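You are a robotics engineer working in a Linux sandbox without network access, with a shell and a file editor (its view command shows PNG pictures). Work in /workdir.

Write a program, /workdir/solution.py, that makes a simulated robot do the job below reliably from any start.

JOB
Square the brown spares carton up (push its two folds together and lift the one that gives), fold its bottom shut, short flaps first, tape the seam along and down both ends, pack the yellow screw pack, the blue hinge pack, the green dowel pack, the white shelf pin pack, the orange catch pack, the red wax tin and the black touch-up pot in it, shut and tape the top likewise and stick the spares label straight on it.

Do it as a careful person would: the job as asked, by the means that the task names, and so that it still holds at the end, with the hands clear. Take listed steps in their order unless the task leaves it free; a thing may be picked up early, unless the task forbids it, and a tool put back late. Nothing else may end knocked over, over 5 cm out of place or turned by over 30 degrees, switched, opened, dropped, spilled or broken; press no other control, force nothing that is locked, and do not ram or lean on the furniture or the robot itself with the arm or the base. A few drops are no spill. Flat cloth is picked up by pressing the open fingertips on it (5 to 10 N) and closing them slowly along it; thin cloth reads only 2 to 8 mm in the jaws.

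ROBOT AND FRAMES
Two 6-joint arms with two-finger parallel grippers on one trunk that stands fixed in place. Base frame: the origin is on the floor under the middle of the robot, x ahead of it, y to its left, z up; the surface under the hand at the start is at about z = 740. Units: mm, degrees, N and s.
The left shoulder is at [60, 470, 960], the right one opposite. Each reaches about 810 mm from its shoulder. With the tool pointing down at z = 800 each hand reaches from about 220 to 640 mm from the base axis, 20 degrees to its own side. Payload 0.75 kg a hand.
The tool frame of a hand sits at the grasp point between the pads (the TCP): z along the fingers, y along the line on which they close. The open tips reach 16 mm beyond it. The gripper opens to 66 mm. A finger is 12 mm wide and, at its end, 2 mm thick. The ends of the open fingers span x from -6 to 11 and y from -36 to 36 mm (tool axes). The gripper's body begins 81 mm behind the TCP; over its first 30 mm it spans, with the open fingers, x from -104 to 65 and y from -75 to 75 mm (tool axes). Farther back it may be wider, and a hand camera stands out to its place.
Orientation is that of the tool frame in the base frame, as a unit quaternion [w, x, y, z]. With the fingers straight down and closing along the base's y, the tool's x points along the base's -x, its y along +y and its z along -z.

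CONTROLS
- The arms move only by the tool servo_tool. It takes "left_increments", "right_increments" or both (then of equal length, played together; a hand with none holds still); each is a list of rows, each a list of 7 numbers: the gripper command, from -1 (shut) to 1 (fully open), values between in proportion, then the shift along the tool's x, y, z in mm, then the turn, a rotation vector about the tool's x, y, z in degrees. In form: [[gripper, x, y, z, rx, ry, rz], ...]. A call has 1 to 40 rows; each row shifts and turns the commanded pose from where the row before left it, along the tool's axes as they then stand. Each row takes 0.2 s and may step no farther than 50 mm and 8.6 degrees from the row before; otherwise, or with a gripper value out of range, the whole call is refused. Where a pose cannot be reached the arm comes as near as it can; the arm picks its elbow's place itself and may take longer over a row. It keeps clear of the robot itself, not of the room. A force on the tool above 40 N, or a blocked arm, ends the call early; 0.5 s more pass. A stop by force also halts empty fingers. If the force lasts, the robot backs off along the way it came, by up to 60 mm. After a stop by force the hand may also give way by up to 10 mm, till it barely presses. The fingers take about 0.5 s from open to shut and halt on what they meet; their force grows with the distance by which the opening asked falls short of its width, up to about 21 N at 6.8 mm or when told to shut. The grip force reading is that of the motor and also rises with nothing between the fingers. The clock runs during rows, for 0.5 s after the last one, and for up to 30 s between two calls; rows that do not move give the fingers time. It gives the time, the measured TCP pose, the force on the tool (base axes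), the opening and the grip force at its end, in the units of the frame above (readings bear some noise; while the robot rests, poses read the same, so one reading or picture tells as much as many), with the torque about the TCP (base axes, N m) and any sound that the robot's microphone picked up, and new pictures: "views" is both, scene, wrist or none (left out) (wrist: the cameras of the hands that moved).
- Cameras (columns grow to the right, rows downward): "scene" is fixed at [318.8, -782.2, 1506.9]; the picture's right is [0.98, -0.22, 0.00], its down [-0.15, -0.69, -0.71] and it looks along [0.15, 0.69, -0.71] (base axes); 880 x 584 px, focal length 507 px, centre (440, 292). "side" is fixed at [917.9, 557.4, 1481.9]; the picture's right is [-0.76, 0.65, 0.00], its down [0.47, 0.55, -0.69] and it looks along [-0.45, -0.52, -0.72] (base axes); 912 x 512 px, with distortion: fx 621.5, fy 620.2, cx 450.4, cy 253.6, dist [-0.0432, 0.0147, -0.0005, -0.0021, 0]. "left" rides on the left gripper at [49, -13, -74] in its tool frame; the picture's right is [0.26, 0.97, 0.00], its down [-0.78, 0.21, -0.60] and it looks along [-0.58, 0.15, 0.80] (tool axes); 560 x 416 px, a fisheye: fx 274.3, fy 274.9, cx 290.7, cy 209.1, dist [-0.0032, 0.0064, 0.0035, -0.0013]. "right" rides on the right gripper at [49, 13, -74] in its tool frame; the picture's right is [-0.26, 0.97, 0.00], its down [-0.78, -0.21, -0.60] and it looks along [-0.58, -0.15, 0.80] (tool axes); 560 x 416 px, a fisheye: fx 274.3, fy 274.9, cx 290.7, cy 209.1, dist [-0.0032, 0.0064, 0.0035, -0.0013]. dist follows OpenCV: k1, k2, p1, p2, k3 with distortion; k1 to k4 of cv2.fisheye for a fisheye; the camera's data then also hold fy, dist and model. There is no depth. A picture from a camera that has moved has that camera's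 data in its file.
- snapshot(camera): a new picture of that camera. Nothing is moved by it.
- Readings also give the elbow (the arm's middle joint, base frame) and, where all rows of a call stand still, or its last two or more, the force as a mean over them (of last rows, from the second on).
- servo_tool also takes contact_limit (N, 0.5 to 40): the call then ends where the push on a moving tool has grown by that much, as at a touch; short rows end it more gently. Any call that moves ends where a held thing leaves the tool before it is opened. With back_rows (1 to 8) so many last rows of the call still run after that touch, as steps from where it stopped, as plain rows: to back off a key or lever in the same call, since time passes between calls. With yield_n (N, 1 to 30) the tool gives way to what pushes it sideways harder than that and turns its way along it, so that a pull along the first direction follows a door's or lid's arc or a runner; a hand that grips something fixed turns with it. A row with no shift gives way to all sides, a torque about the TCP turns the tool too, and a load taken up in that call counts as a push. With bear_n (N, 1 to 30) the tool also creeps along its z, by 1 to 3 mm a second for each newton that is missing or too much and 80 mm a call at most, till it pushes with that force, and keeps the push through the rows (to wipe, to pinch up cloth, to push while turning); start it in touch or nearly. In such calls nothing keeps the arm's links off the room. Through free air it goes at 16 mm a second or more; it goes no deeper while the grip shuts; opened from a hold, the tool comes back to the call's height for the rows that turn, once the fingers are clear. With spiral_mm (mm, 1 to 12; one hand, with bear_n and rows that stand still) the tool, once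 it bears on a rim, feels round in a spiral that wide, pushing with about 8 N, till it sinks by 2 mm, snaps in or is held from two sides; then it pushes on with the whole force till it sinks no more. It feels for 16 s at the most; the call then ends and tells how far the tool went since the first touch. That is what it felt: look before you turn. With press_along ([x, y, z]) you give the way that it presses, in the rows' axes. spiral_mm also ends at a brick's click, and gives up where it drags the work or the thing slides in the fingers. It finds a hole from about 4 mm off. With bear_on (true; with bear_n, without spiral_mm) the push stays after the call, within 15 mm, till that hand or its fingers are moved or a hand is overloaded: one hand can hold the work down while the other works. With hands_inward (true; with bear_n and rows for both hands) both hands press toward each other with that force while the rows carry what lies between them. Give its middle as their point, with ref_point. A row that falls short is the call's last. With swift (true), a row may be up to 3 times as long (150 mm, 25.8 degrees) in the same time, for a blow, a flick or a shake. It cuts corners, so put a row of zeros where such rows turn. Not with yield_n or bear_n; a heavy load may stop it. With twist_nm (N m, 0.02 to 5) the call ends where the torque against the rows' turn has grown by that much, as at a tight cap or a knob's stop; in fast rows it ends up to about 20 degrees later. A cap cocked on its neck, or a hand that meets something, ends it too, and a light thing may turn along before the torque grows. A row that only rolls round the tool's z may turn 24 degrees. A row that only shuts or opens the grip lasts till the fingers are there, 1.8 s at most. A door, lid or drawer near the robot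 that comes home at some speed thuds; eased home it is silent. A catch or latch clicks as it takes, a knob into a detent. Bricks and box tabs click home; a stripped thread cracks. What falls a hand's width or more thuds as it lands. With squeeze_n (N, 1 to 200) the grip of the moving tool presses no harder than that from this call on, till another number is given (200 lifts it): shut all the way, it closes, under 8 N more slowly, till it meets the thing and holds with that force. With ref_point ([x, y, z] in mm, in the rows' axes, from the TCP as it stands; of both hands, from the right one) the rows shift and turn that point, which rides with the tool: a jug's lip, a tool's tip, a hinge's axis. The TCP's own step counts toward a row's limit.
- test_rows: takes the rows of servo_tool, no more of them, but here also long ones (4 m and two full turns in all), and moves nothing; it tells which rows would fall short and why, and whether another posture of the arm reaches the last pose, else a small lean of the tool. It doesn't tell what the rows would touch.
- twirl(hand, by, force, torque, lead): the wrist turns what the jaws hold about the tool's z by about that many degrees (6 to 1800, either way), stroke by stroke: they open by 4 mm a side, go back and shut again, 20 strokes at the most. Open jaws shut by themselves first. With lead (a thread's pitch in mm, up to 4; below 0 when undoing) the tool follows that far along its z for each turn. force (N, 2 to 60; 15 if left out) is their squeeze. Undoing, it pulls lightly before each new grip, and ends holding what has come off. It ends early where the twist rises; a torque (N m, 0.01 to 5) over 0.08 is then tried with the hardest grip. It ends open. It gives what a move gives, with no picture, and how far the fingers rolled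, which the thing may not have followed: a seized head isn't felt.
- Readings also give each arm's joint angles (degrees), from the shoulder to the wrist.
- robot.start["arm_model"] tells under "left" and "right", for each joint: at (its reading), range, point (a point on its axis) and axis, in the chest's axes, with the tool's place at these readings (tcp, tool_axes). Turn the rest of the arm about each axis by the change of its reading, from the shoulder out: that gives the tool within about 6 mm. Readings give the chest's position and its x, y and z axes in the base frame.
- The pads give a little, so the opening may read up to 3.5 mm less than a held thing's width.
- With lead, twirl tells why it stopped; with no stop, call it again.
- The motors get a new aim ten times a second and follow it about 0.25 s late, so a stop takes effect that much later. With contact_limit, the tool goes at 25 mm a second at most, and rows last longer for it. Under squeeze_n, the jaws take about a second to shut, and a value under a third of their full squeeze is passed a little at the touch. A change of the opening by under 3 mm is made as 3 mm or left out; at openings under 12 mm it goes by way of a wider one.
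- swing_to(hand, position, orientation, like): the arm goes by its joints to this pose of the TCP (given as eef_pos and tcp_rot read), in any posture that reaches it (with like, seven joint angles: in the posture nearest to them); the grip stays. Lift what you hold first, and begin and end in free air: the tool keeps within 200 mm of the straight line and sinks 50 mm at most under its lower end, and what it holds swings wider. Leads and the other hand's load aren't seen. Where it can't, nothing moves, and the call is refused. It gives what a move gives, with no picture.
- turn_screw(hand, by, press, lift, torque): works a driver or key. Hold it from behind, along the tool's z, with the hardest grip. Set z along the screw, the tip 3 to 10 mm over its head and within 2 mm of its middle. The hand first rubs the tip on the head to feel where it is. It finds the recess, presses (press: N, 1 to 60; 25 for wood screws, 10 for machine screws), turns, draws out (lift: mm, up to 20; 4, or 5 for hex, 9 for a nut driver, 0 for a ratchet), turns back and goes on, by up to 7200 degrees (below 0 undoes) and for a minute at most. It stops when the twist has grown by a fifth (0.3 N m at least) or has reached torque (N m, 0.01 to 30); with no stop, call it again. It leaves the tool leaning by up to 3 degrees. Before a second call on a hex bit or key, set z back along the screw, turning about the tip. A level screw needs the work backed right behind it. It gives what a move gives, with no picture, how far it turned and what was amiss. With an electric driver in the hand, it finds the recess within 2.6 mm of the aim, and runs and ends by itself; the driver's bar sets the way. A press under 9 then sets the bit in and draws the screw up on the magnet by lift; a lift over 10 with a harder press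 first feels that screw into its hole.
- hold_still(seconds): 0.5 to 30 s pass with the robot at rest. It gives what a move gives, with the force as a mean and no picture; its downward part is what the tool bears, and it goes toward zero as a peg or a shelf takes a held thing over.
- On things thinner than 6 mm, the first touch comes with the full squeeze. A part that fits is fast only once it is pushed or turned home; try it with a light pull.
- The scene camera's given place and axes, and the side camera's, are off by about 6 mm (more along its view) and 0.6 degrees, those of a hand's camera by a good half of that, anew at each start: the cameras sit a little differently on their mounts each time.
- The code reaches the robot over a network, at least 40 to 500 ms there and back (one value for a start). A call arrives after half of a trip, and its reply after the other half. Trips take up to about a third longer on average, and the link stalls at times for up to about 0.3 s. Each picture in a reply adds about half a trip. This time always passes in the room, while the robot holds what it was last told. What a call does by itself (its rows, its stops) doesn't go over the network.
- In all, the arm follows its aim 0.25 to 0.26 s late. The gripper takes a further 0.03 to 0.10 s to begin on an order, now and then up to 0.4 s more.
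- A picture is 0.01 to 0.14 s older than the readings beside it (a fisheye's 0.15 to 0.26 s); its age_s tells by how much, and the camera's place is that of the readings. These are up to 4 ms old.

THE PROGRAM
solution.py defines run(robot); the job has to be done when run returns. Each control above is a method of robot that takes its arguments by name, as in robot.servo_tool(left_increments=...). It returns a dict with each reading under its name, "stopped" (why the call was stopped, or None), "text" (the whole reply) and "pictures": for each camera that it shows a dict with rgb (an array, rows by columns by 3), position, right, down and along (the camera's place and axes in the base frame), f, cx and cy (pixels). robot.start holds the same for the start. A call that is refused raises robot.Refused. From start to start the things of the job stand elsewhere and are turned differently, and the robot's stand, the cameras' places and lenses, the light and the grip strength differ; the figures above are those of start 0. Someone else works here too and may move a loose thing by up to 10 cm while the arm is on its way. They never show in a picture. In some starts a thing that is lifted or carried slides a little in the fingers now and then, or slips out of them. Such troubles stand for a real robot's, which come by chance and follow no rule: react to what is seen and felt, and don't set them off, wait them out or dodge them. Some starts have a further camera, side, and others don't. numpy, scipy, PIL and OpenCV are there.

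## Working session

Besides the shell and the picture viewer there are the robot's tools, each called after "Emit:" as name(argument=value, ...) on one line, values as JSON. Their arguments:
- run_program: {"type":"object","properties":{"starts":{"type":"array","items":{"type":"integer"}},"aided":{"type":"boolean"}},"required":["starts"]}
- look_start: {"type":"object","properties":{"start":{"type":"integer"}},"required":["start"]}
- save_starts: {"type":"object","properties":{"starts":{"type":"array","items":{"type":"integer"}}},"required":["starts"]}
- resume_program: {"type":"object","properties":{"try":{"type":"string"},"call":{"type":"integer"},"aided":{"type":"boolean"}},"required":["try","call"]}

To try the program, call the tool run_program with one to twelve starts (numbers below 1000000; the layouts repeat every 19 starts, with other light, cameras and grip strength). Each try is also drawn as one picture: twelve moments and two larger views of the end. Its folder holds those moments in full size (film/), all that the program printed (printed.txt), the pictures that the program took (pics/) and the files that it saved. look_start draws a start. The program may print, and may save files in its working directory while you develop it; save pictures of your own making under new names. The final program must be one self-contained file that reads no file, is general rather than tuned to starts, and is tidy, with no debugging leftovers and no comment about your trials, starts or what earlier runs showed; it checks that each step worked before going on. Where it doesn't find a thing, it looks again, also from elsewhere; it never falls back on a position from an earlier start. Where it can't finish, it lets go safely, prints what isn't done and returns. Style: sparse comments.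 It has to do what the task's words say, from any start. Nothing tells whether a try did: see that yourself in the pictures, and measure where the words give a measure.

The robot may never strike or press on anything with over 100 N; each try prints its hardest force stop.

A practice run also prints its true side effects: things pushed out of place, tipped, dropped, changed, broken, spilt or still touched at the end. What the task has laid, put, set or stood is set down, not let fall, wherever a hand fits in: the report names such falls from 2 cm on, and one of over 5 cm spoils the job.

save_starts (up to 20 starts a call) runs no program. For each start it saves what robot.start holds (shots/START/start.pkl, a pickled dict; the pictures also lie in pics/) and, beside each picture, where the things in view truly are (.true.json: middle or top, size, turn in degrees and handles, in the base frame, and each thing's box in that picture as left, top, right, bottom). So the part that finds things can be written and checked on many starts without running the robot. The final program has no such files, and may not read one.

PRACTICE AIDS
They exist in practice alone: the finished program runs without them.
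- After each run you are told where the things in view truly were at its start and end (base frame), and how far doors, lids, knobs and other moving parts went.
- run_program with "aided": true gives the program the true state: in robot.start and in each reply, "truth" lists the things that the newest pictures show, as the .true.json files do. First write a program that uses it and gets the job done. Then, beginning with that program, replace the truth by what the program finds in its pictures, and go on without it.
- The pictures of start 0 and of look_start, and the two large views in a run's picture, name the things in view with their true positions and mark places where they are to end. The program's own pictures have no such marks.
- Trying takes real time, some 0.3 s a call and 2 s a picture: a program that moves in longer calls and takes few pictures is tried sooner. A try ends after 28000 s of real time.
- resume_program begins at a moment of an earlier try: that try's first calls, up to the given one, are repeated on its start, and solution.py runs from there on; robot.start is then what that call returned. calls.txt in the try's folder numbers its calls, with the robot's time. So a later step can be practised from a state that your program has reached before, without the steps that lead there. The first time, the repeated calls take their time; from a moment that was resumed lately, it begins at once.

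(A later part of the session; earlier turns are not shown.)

```bash
cd /workdir; cat p2_see.py p2b_shapes.py
```

```text
# ---------------------------------------------------------------- cameras

TABLE_RGB = vec(106, 136, 118)
# ranges of hue, saturation and brightness, once the table has been balanced to its own colour
COLOURS = {'table': (95, 180, 0.1, 0.4, 45, 230), 'card': (22, 45, 0.22, 0.57, 50, 999), 'tape': (26, 44, 0.57, 1, 70, 999),
           'yellow': (45, 66, 0.35, 1, 90, 999), 'orange': (11, 28, 0.52, 1, 110, 999), 'red': (-20, 11, 0.35, 1, 70, 999),
           'green': (110, 155, 0.42, 1, 60, 999), 'blue': (200, 240, 0.35, 1, 70, 999), 'white': (0, 360, 0, 0.17, 135, 999),
           'black': (0, 360, 0, 1, 0, 68), 'robot': (0, 360, 0, 0.25, 0, 95), 'slate': (180, 260, 0, 0.4, 0, 140)}


def block(p, R, low, high, flare=(0, 0, 0, 0)):
    """A solid as six planes; its sides (-x, -y, +x, +y) may flare out behind its front face."""
    A = np.vstack([-np.eye(3), np.eye(3)])
    A[[0, 1, 3, 4], 2] = flare
    b = np.r_[np.negative(low), high] + A[:, 2] * high[2] * [1, 1, 0, 1, 1, 0]
    return A @ R.T, b + A @ R.T @ p


def robot_solids(h, q, width):
    p, R, axes, points = chain(h, q)
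    w = width / 2
    solids = [block(p, R, (-9, w - 2, -75), (13, w + 6, 19), (0.42, 0, 0.42, 0.5)),
              block(p, R, (-9, -w - 6, -75), (13, 2 - w, 19), (0.42, 0.5, 0.42, 0)),
              block(p, R, (-36, -80, -110), (36, 80, -58)), block(p, R, (-120, -35, -150), (0, 35, -85))]
    for a, b in zip((points[0] - 130 * Z, points[0], points[2], points[3]), (points[0], points[2], points[3], p - 105 * R[:, 2])):
        solids.append(block(a, frame(b - a, y=axes[1]), (-50, -55, -45), (50, 55, norm(b - a) + 45 * (len(solids) < 7))))
    return solids


class View:
    """A picture, with the camera's pose corrected by what the calibration has found."""

    def __init__(self, bot, name, picture):
        self.name, self.rgb = name, picture['rgb']
        self.told = vec(*picture['position']), frame(picture['along'], x=vec(*picture['right']))
        self.f, self.c = vec(picture['f'], picture.get('fy', picture['f'])), vec(picture['cx'], picture['cy'])
        self.k, self.fisheye = picture.get('dist', np.zeros(5)), picture.get('model') == 'fisheye'
        self.arms = {h: (arm.q, arm.width) for h, arm in bot.arm.items()}
        self.locate(bot)
        self.balance(bot.gain[name])

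    def balance(self, gain):
        image = cv2.GaussianBlur(self.rgb * np.float32(gain), (0, 0), 0.6)
        self.hsv, self.masks = cv2.cvtColor(image, cv2.COLOR_RGB2HSV), {}
        self.tones = cv2.transform(np.log(image + 25), np.array([[0.3, 0.5, 0.2], [1.5, -1.5, 0], [0, -1.5, 1.5]]))

    def colour(self, names):
        if names not in self.masks:
            h, s, v = np.moveaxis(self.hsv, -1, 0)
            self.masks[names] = np.any([((h - h0) % 360 <= h1 - h0) & (s0 <= s) & (s <= s1) & (v0 <= v) & (v <= v1)
                                        for h0, h1, s0, s1, v0, v1 in map(COLOURS.get, names.split())], 0).astype(np.float32)
        return self.masks[names]

    def locate(self, bot, extra=0):
        p, R = self.told
        if self.name in HANDS:
            q = self.arms[self.name][0]
            (p0, R0), (p1, R1) = fk(self.name, q), bot.arm[self.name].pose(q)
            p, R = p1 + R1 @ R0.T @ (p - p0), R1 @ R0.T @ R
        fix = bot.mount[self.name] + extra
        self.p, self.R = p + R @ fix[:3], R @ spin(fix[3:])
        self.solids = [s for h, (q, width) in self.arms.items() for s in robot_solids(h, q + bot.arm[h].offset, width)]

    def pixel(self, P):
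        v, k = (P - self.p) @ self.R, self.k
        if self.fisheye:
            r = np.hypot(v[..., 0], v[..., 1]) + 1e-9
            t = np.arctan2(r, v[..., 2])
            u = v[..., :2] * (t * np.polyval([k[3], k[2], k[1], k[0], 1], np.minimum(t * t, 2)) / r)[..., None]
        else:
            x, y = np.moveaxis(v[..., :2] / np.maximum(v[..., 2:], 1), -1, 0)
            r2 = np.minimum(x * x + y * y, 2)
            g = np.polyval([k[4], k[1], k[0], 1], r2) + 2 * (k[2] * y + k[3] * x)
            u = np.stack([x * g + k[3] * r2, y * g + k[2] * r2], -1)
        return u * self.f + self.c

    def framed(self, u):
        inside = (u > 3).all(-1) & (u < np.subtract(self.rgb.shape[1::-1], 4)).all(-1)
        return inside & (np.linalg.norm(u - self.c, axis=-1) < 272) if self.fisheye else inside

    def shows(self, P, solids=(), now=True):
        """Tells which points are in the picture and hidden neither by the robot nor by these solids."""
        seen = self.framed(self.pixel(P)) | (not now)
        for A, b in (*self.solids * now, *solids):
            room, rate = b - A @ self.p, (P - self.p) @ A.T + 1e-9
            if room.min() < 0:
                t = room / rate
                seen &= np.where(rate < 0, t, 0).max(-1) >= np.where(rate > 0, t, 1).min(-1).clip(None, 0.995)
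        return seen

    def sample(self, image, u):
        flat = u.reshape(-1, 2).astype(np.float32)
        flat = np.resize(flat, (len(flat) // 1000 + 1, 1000, 2))
        values = cv2.remap(image, flat, None, cv2.INTER_LINEAR, borderMode=cv2.BORDER_REPLICATE)
        return values.reshape(-1, *image.shape[2:])[:u.size // 2].reshape(u.shape[:-1] + image.shape[2:])


def plane(xs, ys, z):
    return np.stack(np.broadcast_arrays(xs[:, None], ys, z), -1).astype(float)


def smooth(image, mask, sigma):
    return cv2.GaussianBlur(image * mask, (0, 0), sigma) / (cv2.GaussianBlur(mask, (0, 0), sigma) + 1e-4)


def ground(view, P, seen, sigma, outlines):
    """The table as seen from straight above, either its outlines against the card or its own mottle, and a weight."""
    u, size = view.pixel(P), P[1, 0, 0] - P[0, 0, 0]
    table, card, grey = np.moveaxis(view.sample(view.layers, u), -1, 0)
    if outlines:
        mask = (table + card) * seen
        return smooth(table / (table + card + 1e-3), mask, sigma / size), cv2.GaussianBlur(mask, (0, 0), sigma / size) ** 2 * seen
    mask = cv2.erode(np.float32(table > 0.9) * seen, np.ones((3, 3)))
    image = smooth(grey, mask, sigma / size) - smooth(grey, mask, 3 * sigma / size)
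    return image, cv2.GaussianBlur(mask, (0, 0), 2 * sigma / size) ** 4 * mask


def calibrate(bot, views):
    """Finds the joints' offsets and the cameras' true mounts that make all views of the table agree."""
    n, names = len(views), list(bot.mount)
    doubt = np.array([(2, 0.7, 0.7, 4, 4, 4)] * 2 + [(3, 3, 1, 0.4, 0.4, 0.4)] + [vec(5, 5, 9, 0.6, 0.6, 0.6) * (0.55 if k in HANDS else 1) for k in names]
                     + [(0.4, 0.4, 0.4, 0.06, 0.06, 0.06)] * n).ravel()
    x = np.array([bot.left.offset, bot.right.offset, bot.left.stand, *bot.mount.values(), *np.zeros((n, 6))])
    for v in views:
        v.layers = cv2.GaussianBlur(np.dstack([v.colour('table'), v.colour('card'), np.log(v.rgb.mean(-1, np.float32) + 10)]), (0, 0), 0.9)
    for size, sigma, outlines, rounds in LEVELS:
        P = plane(np.arange(230, 1000, size), np.arange(-650, 600, size), TABLE + 5 * outlines)
        seen = [np.float32(v.shows(P) & (np.linalg.norm(P - v.p, axis=-1) < 2.6 * (v.p[2] - TABLE))) for v in views]
        for _ in range(rounds):
            images, W = np.moveaxis([ground(v, P, m, sigma, outlines) for v, m in zip(views, seen)], 1, 0)
            W *= [np.minimum(1, v.f[0] * (v.p[2] - TABLE) ** 0.5 * np.linalg.norm(P - v.p, axis=-1) ** -1.5 / 0.5) ** 2 for v in views]
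            error = images - (W * images).sum(0) / (W.sum(0) + 1e-9)
            noise = (W * error ** 2).sum() / (W - W * W / (W.sum(0) + 1e-9)).sum()
            W /= [noise + smooth(e * e, w, 4 * sigma / size) for e, w in zip(error, W)]
            mean = (W * images).sum(0) / (W.sum(0) + 1e-9)
            slope, shared = np.stack(np.gradient(mean, size), -1), (W > 0.1 * W.max(0) + 1e-6).sum(0) > 1
            shared &= cv2.erode(np.uint8(shared), np.ones((3, 3))) > 0
            slope, W, error = slope[shared], W[:, shared] * (size / sigma) ** 2 / 30, (images - mean)[:, shared]
            moves, J = np.zeros((n, 6, len(x), 6)), np.zeros((n, 6, len(slope)), np.float32)
            for i, v in enumerate(views):
                for k in (3 + names.index(v.name), i - n):
                    moves[i, :3, k, :3], moves[i, 3:, k, 3:] = v.R, np.radians(v.R)
                if v.name in HANDS:
                    _, _, axes, points = chain(v.name, v.arms[v.name][0] + bot.arm[v.name].offset)
                    moves[i, :, HANDS.index(v.name)] = np.radians(np.c_[np.cross(axes, v.p - points), axes].T)
                    moves[i, :3, 2, :3], moves[i, :, 2, 3:] = np.eye(3), np.radians(np.c_[np.cross(np.eye(3), v.p - CHEST), np.eye(3)].T)
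                ray = P[shared] - v.p
                rise = np.c_[slope, -(slope * ray[:, :2]).sum(1) / ray[:, 2]]
                J[i] = np.c_[rise, np.cross(ray, rise)].T
            WJ, moves = J * W[:, None], moves.reshape(6 * n, -1)
            common = WJ.reshape(6 * n, -1) / np.sqrt(W.sum(0))
            H = moves.T @ (block_diag(*WJ @ J.transpose(0, 2, 1)) - common @ common.T) @ moves + np.diag(doubt ** -2)
            x += np.linalg.solve(H, moves.T @ (WJ @ error[..., None]).ravel() - x.ravel() / doubt ** 2).reshape(-1, 6)
            bot.left.offset, bot.right.offset, bot.left.stand, bot.right.stand = x[[0, 1, 2, 2]]
            bot.mount.update(zip(names, x[3:]))
            for v, extra in zip(views, x[-n:]):
                v.locate(bot, extra)
        DBG.update(x=x, H=H, images=images, W=W, shared=shared, noise=noise)
        if DBG.get('trace'): print(size, sigma, np.round(x[:2].ravel(), 2).tolist(), '%.4f' % noise ** 0.5)
    own = images[:, shared]
    rest = ((W * own).sum(0) - W * own) / (W.sum(0) - W + 1e-9)
    W = W * (W.sum(0) > 1.1 * W)
    likeness = (W * own * rest).sum(1) / np.sqrt((W * own ** 2).sum(1) * (W * rest ** 2).sum(1) + 1e-12)
    DBG.update(likeness=likeness)
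    return {name: np.median([s for s, v in zip(likeness, views) if v.name == name]) for name in names}


LEVELS = ((12, 36, True, 4), (8, 14, True, 4), (6, 8, False, 5), (4, 4, False, 5), (3, 2.5, False, 4))


def balance(bot, views):
    table = plane(np.arange(310, 680, 5), np.arange(-500, 500, 5), TABLE)
    for name in bot.gain:
        own = [v for v in views if v.name == name]
        green = np.vstack([v.sample(v.rgb, u)[v.sample(v.colour('table'), u) > 0.99] for v in own for u in [v.pixel(table[v.shows(table)])]])
        if len(green) > 100:
            bot.gain[name] = TABLE_RGB / np.median(green, 0)
        for v in own:
            v.balance(bot.gain[name])


# ---------------------------------------------------------------- finding things

class Shape:
    """How a thing should look: short pieces of its edges, coloured spots on its faces, and solids that hide them."""

    def __init__(self, p, R, size, colours):
        self.p, self.R, self.size, self.colours = p, R, size, colours
        self.edges, self.spots, self.solids = np.zeros((0, 2, 3)), {}, []

    def line(self, *corners):
        at = np.vstack([corners[0], *(steps(a, b, self.size) for a, b in zip(corners, corners[1:]))]) @ self.R.T + self.p
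        self.edges = np.vstack([self.edges, np.stack([at[:-1], at[1:]], 1)])

    def paint(self, colour, spots):
        self.spots[colour] = np.vstack([*self.spots.get(colour, []), np.reshape(spots, (-1, 3)) @ self.R.T + self.p])

    def surround(self, colour, o, e, f):
        self.paint(colour, [o + s * e + t * f for s in np.linspace(-1, 1, 9) for t in np.linspace(-1, 1, 9) if max(abs(s), abs(t)) == 1])

    def frame(self, o, e, f, colour=None):
        """A rectangle about o with the half sides e and f."""
        self.line(o - e - f, o + e - f, o + e + f, o - e + f, o - e - f)
        if colour:
            s, t = (np.linspace(-1, 1, 2 * int(norm(d) / self.size + 1.5) + 1)[1::2] for d in (e, f))
            self.paint(colour, o + s[:, None, None] * e + t[:, None] * f)

    def panel(self, o, e, f, colour=None):
        self.frame(o, e, f, colour)
        half = vec(norm(e) - 0.5, norm(f) - 0.5, 0.1)
        self.solids.append(block(self.p + self.R @ o, self.R @ frame(np.cross(e, f), x=e), -half, half))

    def box(self, o, half, colour, top=None):
        for i, s in ((0, 1), (0, -1), (1, 1), (1, -1), (2, 1)):
            n, e, f = np.roll(np.diag(half), -i, 0)
            self.panel(o + s * n, e, f, top if i == 2 else colour)

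    def drum(self, o, radius, height, colour, top=None):
        """An upright cylinder below the point o."""
        around = np.array([rot(Z, a)[0] for a in np.arange(0, 361, 20)])
        self.line(*o + radius * around)
        if top:
            self.paint(top, o + radius * np.vstack([0.75 * around[::2], 0.4 * around[::3]]))
        if height:
            self.line(*o + radius * around - height * Z)
            self.paint(colour, [o + radius * around - k * height * Z for k in (0.3, 0.7)])
            A = np.vstack([around, Z, -Z]) @ self.R.T
            self.solids.append((A, A @ (self.p + self.R @ o) + np.r_[np.full(len(around), radius - 1), 0, height]))


def search(model, x, views, shift, turn):
    """Slides and turns the shape over the table to where its colours agree best with the pictures."""
    x, size = vec(*x), min(model(x).size * 1.3, max(3, shift / 8))
    grid = plane(*[np.arange(-shift, shift + 1, size)] * 2, 0).reshape(-1, 1, 3)
    maps = [{c: cv2.blur(np.maximum(v.colour(c), 0.4 * v.colour('robot')), (3, 3)) for c in model(x).spots} for v in views]
    best = (-1,)
    for yaw in np.linspace(-turn, turn, 1 + 2 * int(np.ceil(turn / max(3, turn / 4)))):
        shape, score = model(np.r_[x[:2], x[2] + yaw, x[3:]]), 0
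        for c, spots in shape.spots.items():
            hits, count = np.full(len(grid), 0.3), 1
            for v, seen in zip(views, maps):
                P = spots[v.shows(spots, shape.solids, shift < 50)]
                u = v.pixel(P[::len(P) // (30 if shift > 50 else 120) + 1] + grid)
                weight = 1e5 / max(norm(shape.p - v.p), 300) ** 2
                hits, count = hits + weight * np.where(v.framed(u), v.sample(seen[c], u), 0.4).sum(1), count + weight * u.shape[1]
            score = score + np.log(0.05 + hits / count) / len(shape.spots)
        score = np.exp(score) - 0.05 - 0.01 * (np.linalg.norm(grid[:, 0], axis=1) / shift + abs(yaw) / (turn + 1))
        best = max(best, (score.max(), *grid[score.argmax(), 0, :2], yaw))
    x[:3] += best[1:]
    return (x, best[0]) if size == 3 else search(model, x, views, min(24, 2 * size), turn / 5)


def ridges(view, shape, offsets):
    """For each visible piece of edge, the strength of the picture's edges along its normal, where one side has the thing's colour."""
    seen = view.shows(shape.edges.mean(1), shape.solids)
    u, normal = view.pixel(shape.edges[seen].mean(1)), np.diff(view.pixel(shape.edges[seen]), axis=1)[:, 0, ::-1] * (1, -1)
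    length = np.linalg.norm(normal, axis=1)[:, None]
    normal /= length
    at = u[:, None] + offsets[:, None] * normal[:, None]
    along, side = normal[:, None, ::-1] * (1.5, -1.5), normal[:, None] * 0.8
    slope = np.linalg.norm(sum(view.sample(view.tones, at + side + k * along) - view.sample(view.tones, at - side + k * along)
                               for k in (-1, 0, 1)), axis=-1) / 3
    own, robot = view.colour(shape.colours), view.colour('robot') * ('black' not in shape.colours)
    fits = np.maximum(view.sample(own, at + 3 * side), view.sample(own, at - 3 * side))
    clear = 1 - np.maximum(view.sample(robot, at + 4 * side), view.sample(robot, at - 4 * side))
    peak = (slope == maximum_filter1d(slope, 7)) & (slope > 0.04) & view.framed(at)
    return peak * fits * clear * slope / (slope + 0.1) * np.minimum(length / 3, 1), seen, u, normal


def support(shape, views):
    return sum((ridges(v, shape, np.arange(-6, 6.1, 0.5))[0][:, 4:-4].max(1) - 0.25).sum() for v in views)


def scan(model, x, views, k, values):
    """Tries one parameter over its whole range."""
    tries = [np.r_[x[:k], value, x[k + 1:]] for value in (x[k], *values)]
    return tries[np.argmax([support(model(y), views) + 3 * (y is tries[0]) for y in tries])]


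def fit(model, x, spread, views):
    """Moves the shape's parameters till its edges lie on the pictures' edges; also gives the share that do."""
    x, start, free = vec(*x), vec(*x), np.flatnonzero(spread)
    spread = vec(*spread)[free]
    for width, blur in ((18, 1.8), (9, 1.2), (5, 0.8)):
        shape, offsets, J, S = model(x), np.arange(-width, width, 1 / 3), [], []
        moved = np.array([model(x + 0.01 * e).edges.mean(1) for e in np.eye(len(x))[free]])
        for v in views:
            strength, seen, u, normal = ridges(v, shape, offsets)
            J.append(((v.pixel(moved[:, seen]) - u) * normal).sum(-1).T / 0.01)
            S.append(strength)
        J, S, dx = np.vstack(J), np.vstack(S), np.zeros(len(free))
        soft = np.pad(gaussian_filter1d(S, 3 * blur), ((0, 0), (1, 1)))
        for k in [*range(len(free))] * 2 * (width > 5):
            tries = np.linspace(-1, 1, 61) * spread[k] * width / 18
            cells = ((J @ dx)[:, None] + J[:, k, None] * (tries - dx[k]) + width) * 3 + 1.5
            score = np.take_along_axis(soft, cells.clip(0, soft.shape[1] - 1).astype(int), 1).sum(0)
            dx[k] = tries[(score - 1e-3 * np.abs(tries) / spread[k]).argmax()]
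        for _ in range(12):
            near = S * np.exp(-0.5 * ((offsets - (J @ dx)[:, None]) / blur) ** 2)
            weight, found = near.max(1), offsets[near.argmax(1)]
            dx = np.linalg.solve(J.T * weight @ J + np.diag(4 / spread ** 2), J.T @ (weight * found) + (start - x)[free] * 4 / spread ** 2)
        x[free] += dx
    DBG.update(n=len(weight), sd=np.sqrt(np.diag(np.linalg.inv(J.T * weight @ J + np.diag(4 / spread ** 2)))))
    return x, (weight > 0.15).sum() / (len(weight) + 10)


DBG = {}
# ---------------------------------------------------------------- the things

LONG, WIDE, HIGH_WALL, FLAP, CARD = 122.0, 87.0, 101.0, 87.0, 3.5  # half sizes between mid-planes; wall, flap, thickness
RIM = {'bottom': TABLE + 186.5, 'top': TABLE + 103}  # height of the long flaps' creases with that end up
BOARD, FLOOR, FEEDER, HANDLE = TABLE + 9, TABLE + 7.5, TABLE + 84, TABLE + 38
# size, and the size of the white label on top
SPARES = {'yellow screw pack': ((72, 48, 35), (63, 36)), 'blue hinge pack': ((76, 44, 26), (67, 33)),
          'green dowel pack': ((68, 45, 40), (60, 33)), 'white shelf pin pack': ((56, 40, 30), (49, 30)),
          'orange catch pack': ((64, 40, 28), (57, 29)), 'red wax tin': ((52, 52, 24), (45, 45)),
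          'black touch-up pot': ((42, 42, 40), (34, 34))}


class Place:
    """Level axes: a along a thing (a carton's toward the right hand's end), b across it."""

    def __init__(self, pose, z):
        self.pose, self.o, self.R = vec(*pose[:3]), vec(pose[0], pose[1], z), rot(Z, pose[2])
        self.a, self.b, self.yaw = self.R[:, 0], self.R[:, 1], pose[2]

    def at(self, *v):
        return self.o + self.R @ vec(*v)


class Carton(Place):
    """Flap angles run from 0 (straight) to 90 (shut): the left and right short flap, the near and far long one."""

    def __init__(self, pose, end, short=0, long=0, lying=False):
        super().__init__(pose, TABLE if lying else RIM[end])
        self.x = vec(*pose) if len(pose) > 3 else vec(*pose, 90, short, short, long, long)
        self.end, self.lying, self.shear, self.short, self.long = end, lying, self.x[3], self.x[4:6], self.x[6:]


def flat_shape(x):
    """The folded carton, placed by the middle of the wall that lies on the table."""
    shape = Shape(vec(x[0], x[1], TABLE), rot(Z, x[2]), 10, 'card')
    for s in (-1, 1):
        shape.line(vec(47, 50 * s, 12), vec(47, 133.5 * s, 12), vec(-118, 133.5 * s, 8), vec(-118, 50 * s, 8))
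        shape.line(vec(51, 50 * s, 13), vec(51, 137.5 * s, 13), vec(286, 137.5 * s, 12), vec(286, 50 * s, 12))
    shape.line(vec(-121, -47, 6), vec(-121, 47, 6))
    shape.line(vec(289, -47, 11), vec(289, 47, 11))
    shape.paint('card', plane(np.linspace(-112, 280, 17), np.linspace(-127, 127, 11), 11))
    shape.surround('table', 84 * X, 215 * X, 150 * Y)
    return shape


def carton_shape(x, end, lying=False):
    """The carton with that end up, or toward the robot: x holds the pose, the shear and that end's four flap angles."""
    shear, flaps = x[3], x[4:]
    across, R = vec(cs(shear), sn(shear), 0), rot(Z, x[2])
    shape = Shape(vec(x[0], x[1], TABLE), R, 12, 'card tape')
    shape.surround('table', 0 * Z, 150 * X, (150 if lying else 112) * Y)
    if lying:
        shape.R = R @ rot(X, 90)
        shape.p = shape.p + shape.R @ (WIDE * across + vec(0, CARD, HIGH_WALL) / 2)
    else:
        shape.p = vec(x[0], x[1], RIM[end])
    sides = [(s * LONG * X, across, s * np.cross(across, Z), WIDE, 4) for s in (-1, 1)] + [(s * WIDE * across, X, s * Y, LONG, 0) for s in (-1, 1)]
    for (middle, along, out, half, drop), angle in zip(sides, flaps):
        wall = middle + out * CARD / 2
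        depth = HIGH_WALL + (2 if end == 'top' else -drop)
        shape.panel(wall - Z * (depth + drop) / 2, along * (half + CARD / 2), Z * (depth - drop) / 2, 'card tape')
        up = (Z * cs(angle) - out * sn(angle)) * FLAP / 2
        shape.panel(middle - Z * drop + up, along * (half - 4), up, 'card tape')
        if end == 'bottom':
            shape.panel(wall - Z * (depth + FLAP / 2 - 0.75), along * (half - 4), Z * (FLAP / 2 - 0.75), 'card tape')
    return shape


def spare_shape(x, name):
    """One of the spares standing upright: x holds its pose and the height of its foot."""
    (length, width, height), label = SPARES[name]
    colour = name.split()[0]
    shape = Shape(vec(x[0], x[1], x[3]), rot(Z, x[2]), 6, colour + ' white')
    shape.surround('card table', 0 * Z, X * (length / 2 + 7), Y * (width / 2 + 7))
    if length == width:
        shape.drum(Z * height, length / 2, height, colour)
        shape.drum(Z * height, label[0] / 2, 0, None, 'white')
    else:
        half = vec(length, width, height) / 2
        for s in (-1, 1):
            shape.panel(half * (s, 0, 1), half * Y, half * Z, colour)
            shape.panel(half * (0, s, 1), half * X, half * Z)
        shape.panel(Z * height, half * X, half * Y)
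        shape.frame(Z * height, X * label[0] / 2, Y * label[1] / 2, 'white')
    return shape


def label_shape(x):
    shape = Shape(vec(x[0], x[1], x[3]), rot(Z, x[2]), 6, 'white')
    shape.frame(0 * Z, 57 * X, 38 * Y, 'white')
    shape.surround('card tape robot black slate', 0 * Z, 68 * X, 49 * Y)
    return shape


def gun_shape(p, R, g=(131, 29, 25, 37.7, 54.6, 236, -30, 29.5, 12, 8, 0, 0, 64, 11.5, 14)):
    shape = Shape(p, R, 8, 'red tape black')
    shape.drum(vec(*g[:3]), g[3], 0, None, 'red')
    shape.drum(vec(*g[:3]), g[4], 48, 'tape')
    shape.drum(vec(*g[5:8]), g[8], 0, None, 'black')
    shape.box(vec(*g[9:12]), vec(*g[12:15]), 'red', 'red')
    return shape
```

```bash
cd /workdir; cat p2c_look.py p4_run.py
```

```text
# ---------------------------------------------------------------- looking

NO_FORCE = np.zeros(3)
# poses of the left hand for the calibration (position, azimuth, lean, roll); the right hand mirrors them
TOUR = ((320, 390, 1050, -50, 40, 20), (480, 480, 960, -110, 50, -100), (290, 500, 1080, -60, 40, -120), (280, 230, 940, 40, 10, 130),
        (510, 190, 940, 60, 30, 70), (380, -50, 970, -20, 55, 110), (550, -20, 920, -40, 40, -30), (490, 70, 930, -110, 30, 150),
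        (340, -140, 970, -110, 55, -90), (260, 70, 1000, -80, 60, -110))
REST = {'left': (vec(330, 400, 1060), tool(-30, 10), 1, NO_FORCE), 'right': (vec(300, -440, 1060), tool(15, 10), 1, NO_FORCE)}


def shoot(bot, cameras):
    return [View(bot, name, bot.robot.snapshot(camera=name)['pictures'][name]) for name in cameras]


def withdraw(bot, posts=REST):
    """Raises the hands clear of the work and takes them to these waypoints."""
    bot.go({h: (np.r_[bot.arm[h].aim[0][:2], max(bot.arm[h].aim[0][2], min(posts[h][0][2], 1050))], None, None, NO_FORCE) for h in posts},
           posts, hold=2)


def get_bearings(bot):
    for h in HANDS:
        bot.resync(h)
    views = []
    for shift in (0, -20):
        withdraw(bot)
        views += shoot(bot, [name for name in bot.mount if name not in HANDS])
        for h in HANDS:
            for x, y, z, azimuth, lean, roll in TOUR:
                s = -SIDE[h]
                bot.move(h, (vec(x, y * s, z - shift), tool(azimuth * s, lean + shift / 4, roll * s), 1), hold=3)
                views += shoot(bot, [h])
            withdraw(bot, {h: REST[h]})
        balance(bot, views)
        agreed = calibrate(bot, views)
        bot.fixed = [name for name in bot.mount if name not in HANDS and agreed[name] > 0.5]
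        for arm in bot.arm.values():
            arm.p, arm.R = arm.pose(arm.q)
        if min(agreed[h] for h in HANDS) > 0.5:
            return views
    raise Stuck('the cameras could not be calibrated')


def lookout(target, azimuth, tilt, far):
    R = tool(azimuth + 180, tilt - 20)
    return target + far * rot(Z, azimuth) @ vec(sn(tilt), 0, cs(tilt)) - R @ vec(49, 0, -74), R, 1, NO_FORCE


def around(target, hands=HANDS):
    return [{h: lookout(target, 15 - (85 + turn) * SIDE[h], tilt, 460) for h in hands} for turn, tilt in ((0, 50), (30, 35))]


def above(h, target, far=330):
    return [{h: lookout(target, 180 + turn * SIDE[h], 25, far + more)} for turn, more in ((20, 0), (60, 70))]


def match(model, guess, spread, views, shift, turn, ranges=()):
    x, agree = search(model, guess, views, shift, turn * (spread[2] > 0))
    x, sharp = fit(model, x, spread, views)
    y = x
    for k, values in ranges:
        y = scan(model, y, views, k, values)
    if (y != x).any():
        x, agree = search(model, y, views, 24, 6)
        x, sharp = fit(model, x, spread, views)
    return x, agree, sharp


def find(bot, what, model, guess, spread, posts, cameras=(), ranges=()):
    """Looks for a thing near where it should be, then farther off, then from elsewhere."""
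    for post in posts:
        if post:
            withdraw(bot, post)
        views = shoot(bot, {*post, *cameras})
        x, agree, sharp = max((match(model, guess, spread, views, shift, turn, ranges) for shift, turn in ((24, 6), (150, 40))),
                              key=lambda m: m[1] * m[2])
        DBG.update(agree=agree, sharp=sharp)
        if agree * sharp > 0.27:
            return x
    raise Stuck(f'the {what} was not found')


def see_flat(bot, pose):
    return Place(find(bot, 'flat carton', flat_shape, pose, (10, 10, 5), around(Place(pose, TABLE).at(84, 0, 20)), bot.fixed), TABLE)


def see_carton(bot, C, hands=HANDS):
    ranges = [(3, range(20, 120, 6))] if C.lying else [(k, range(-70, 100, 9)) for k in (6, 7, 4, 5)]
    x = find(bot, 'carton', lambda x: carton_shape(x, C.end, C.lying), C.x, (12, 12, 5, 5, 15, 15, 15, 15),
             around(C.o + Z * (70 if C.lying else -30), hands), (*HANDS, *bot.fixed), ranges)
    return Carton(x, C.end, lying=C.lying)


def see_label(bot, L):
    return Place(find(bot, 'label', label_shape, (*L.pose, FEEDER), (6, 6, 8, 0), above('right', L.o, 280)), FEEDER)


def see_gun(bot, G):
    return Place(find(bot, 'tape gun', lambda x: gun_shape(vec(x[0], x[1], HANDLE), rot(Z, x[2])), G.pose, (8, 8, 5),
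                      above('right', G.at(90, 0, 0))), HANDLE)


def see_spare(bot, name, P, posts):
    return Place(find(bot, name, lambda x: spare_shape(x, name), (*P.pose, P.o[2]), (6, 6, 8 * ('pack' in name), 0), posts, ['left']), P.o[2])


class Room:
    """How far each spot of the table lies from the things on it, the flat carton aside."""

    def __init__(self, views, C):
        P = plane(np.arange(170, 700, 3), np.arange(-400, 320, 3), TABLE)
        free = sum(v.sample(v.colour('table'), v.pixel(P)) * v.shows(P) for v in views) > 0.9
        ends = [np.argmax(column) for column in free.T]
        self.edge = 170 + 3 * np.percentile(ends, 25)
        free |= (np.abs((P - C.at(84, 0, 0)) @ C.R) < (211, 144, 1)).all(-1) | (P[..., 0] < self.edge + 15)
        self.gap = 3 * cv2.distanceTransform(cv2.medianBlur(free.astype(np.uint8), 5), cv2.DIST_L2, 5)

    def about(self, pose, a, b):
        """The least gap round a rectangle."""
        P = plane(np.linspace(*a, 30), np.linspace(*b, 30), 0) @ rot(Z, pose[2]).T + pose
        return self.gap[((P[..., 0] - 168.5) // 3).astype(int).clip(0), ((P[..., 1] + 401.5) // 3).astype(int)].min()


def see_spares(bot):
    views = []
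    for post in (*above('left', vec(440, 320, BOARD), 400), ):
        withdraw(bot, post)
        views += shoot(bot, ['left'])
    views += shoot(bot, bot.fixed)
    return {name: locate_spare(name, views) for name in SPARES}


def locate_spare(name, views):
    x, agree = search(lambda x: spare_shape(x, name), (440, 320, -90, BOARD), views, 250, 90 * ('pack' in name))
    return Place(x, BOARD)
# ---------------------------------------------------------------- the job

WORK, TAPING = vec(482, 45, -90), vec(358, -125, -29)  # about where the hands reach best for these steps


def near(P, pose, mm, degrees):
    return norm(P.pose[:2] - pose[:2]) < mm and abs(P.yaw - pose[2]) < degrees


class Job:
    def __init__(self, robot):
        self.bot = Body(robot)

    def see(self, pose=None, end=None, short=None, long=None, lying=False, hands=HANDS):
        """Looks at the carton, expecting it as it was but for what is given."""
        C = self.carton
        flaps = [old if new is None else [new] * 2 for old, new in ((C.short, short), (C.long, long))]
        x = np.r_[C.pose if pose is None else pose, 90, flaps[0], flaps[1]]
        self.carton = see_carton(self.bot, Carton(x, end or C.end, lying=lying), hands)
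        return self.carton

    def look_around(self):
        views = get_bearings(self.bot)
        self.label = see_label(self.bot, Place((480, -495, 0), FEEDER))
        self.gun = Place((*self.label.at(-91, 118, 0)[:2], self.label.yaw + 2), HANDLE)
        self.carton = see_flat(self.bot, (430, 40, -90))
        room = Room(views, self.carton)

        def elbow_room(pose):
            finger = min(norm((Place(pose, HANDLE).at(338, b, 0) - self.gun.at(131, 29, 0))) for b in range(-72, 0, 12)) - 55
            return min(room.about(pose, (-121, 305), (-138, 146)), finger, 14) - 0.08 * norm((pose - WORK) * (2, 1, 6))
        self.work = max((WORK + (x, y, yaw) for x in (0, -6) for y in range(-20, 45, 4) for yaw in (0, -2, -4)), key=elbow_room)
        self.inset = X * max(0, room.edge - 255)
        x = max(0, room.edge - 270)
        self.taping = max((TAPING + (x, y, -x / 7) for y in range(-8, 40, 4)), key=lambda pose: min(room.about(pose, (0, 124), (-89, 0)), 16))

    def square(self):
        bot, C = self.bot, self.carton
        for _ in range(3):
            if not near(C, self.work, 10, 3):
                drag_flat(bot, C, self.work)
                C = see_flat(bot, self.work)
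        square_up(bot, C)
        self.carton = Carton((*C.at(0, 8, 0)[:2], C.yaw), 'bottom', lying=True)
        self.see(lying=True)

    def stand(self):
        pose = vec(365, 0, -90) + self.inset
        stand_up(self.bot, self.carton, pose)
        self.see(pose)

    def short_flaps(self):
        top = self.carton.end == 'top'
        fold_short(self.bot, self.carton, -49 * top, 133 if top else 138)
        self.see(short=84)

    def to_taping(self):
        top = self.carton.end == 'top'
        carry(self.bot, self.carton, self.taping, 8 if top else 1.3, 50 * top)
        self.see(self.taping)

    def long_flaps(self):
        fold_long(self.bot, self.carton, -45 * (self.carton.end == 'top'))
        self.see(short=90, long=90, hands=['right'])

    def tape(self):
        bot = self.bot
        self.gun = see_gun(bot, self.gun)
        gun = Gun(self.gun, bot.right)
        take_gun(bot, gun)
        tape(bot, self.carton, gun)
        put_gun(bot, self.carton, gun)
        self.see()

    def slide(self):
        pose = vec(385, 0, -90) + self.inset
        slide(self.bot, self.carton, pose)
        self.see(pose)

    def lay_down(self):
        pose = vec(WORK[0], 0, -90)
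        lay_down(self.bot, self.carton, pose)
        self.see(pose, 'top', 0, 0, lying=True)

    def stand_again(self):
        pose = vec(360, -25, -90) + self.inset
        stand_up(self.bot, self.carton, pose)
        self.see(pose)

    def spread(self):
        spread(self.bot, self.carton, True)
        self.see(short=-48)
        spread(self.bot, self.carton, False)
        self.see(long=-48)

    def pack(self):
        bot = self.bot
        places = see_spares(bot)
        for name, P in places.items():
            pack(bot, self.carton, name, P)
        self.see()

    def stick(self):
        bot = self.bot
        L = see_label(bot, self.label)
        P = Place((*self.carton.at(0, 40, 0)[:2], self.carton.yaw), RIM['top'] + 2)
        take_label(bot, L)
        shoot(bot, ['right', *bot.fixed])
        lay_label(bot, L, P)
        press_label(bot, P)
        bot.flip('right', *REST['right'][:2], False)
        self.see()

    def finish(self):
        withdraw(self.bot)


STEPS = ['look_around', 'square', 'stand', 'short_flaps', 'to_taping', 'long_flaps', 'tape', 'slide', 'lay_down', 'stand_again',
         'spread', 'pack', 'short_flaps', 'to_taping', 'long_flaps', 'tape', 'stick', 'finish']
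```

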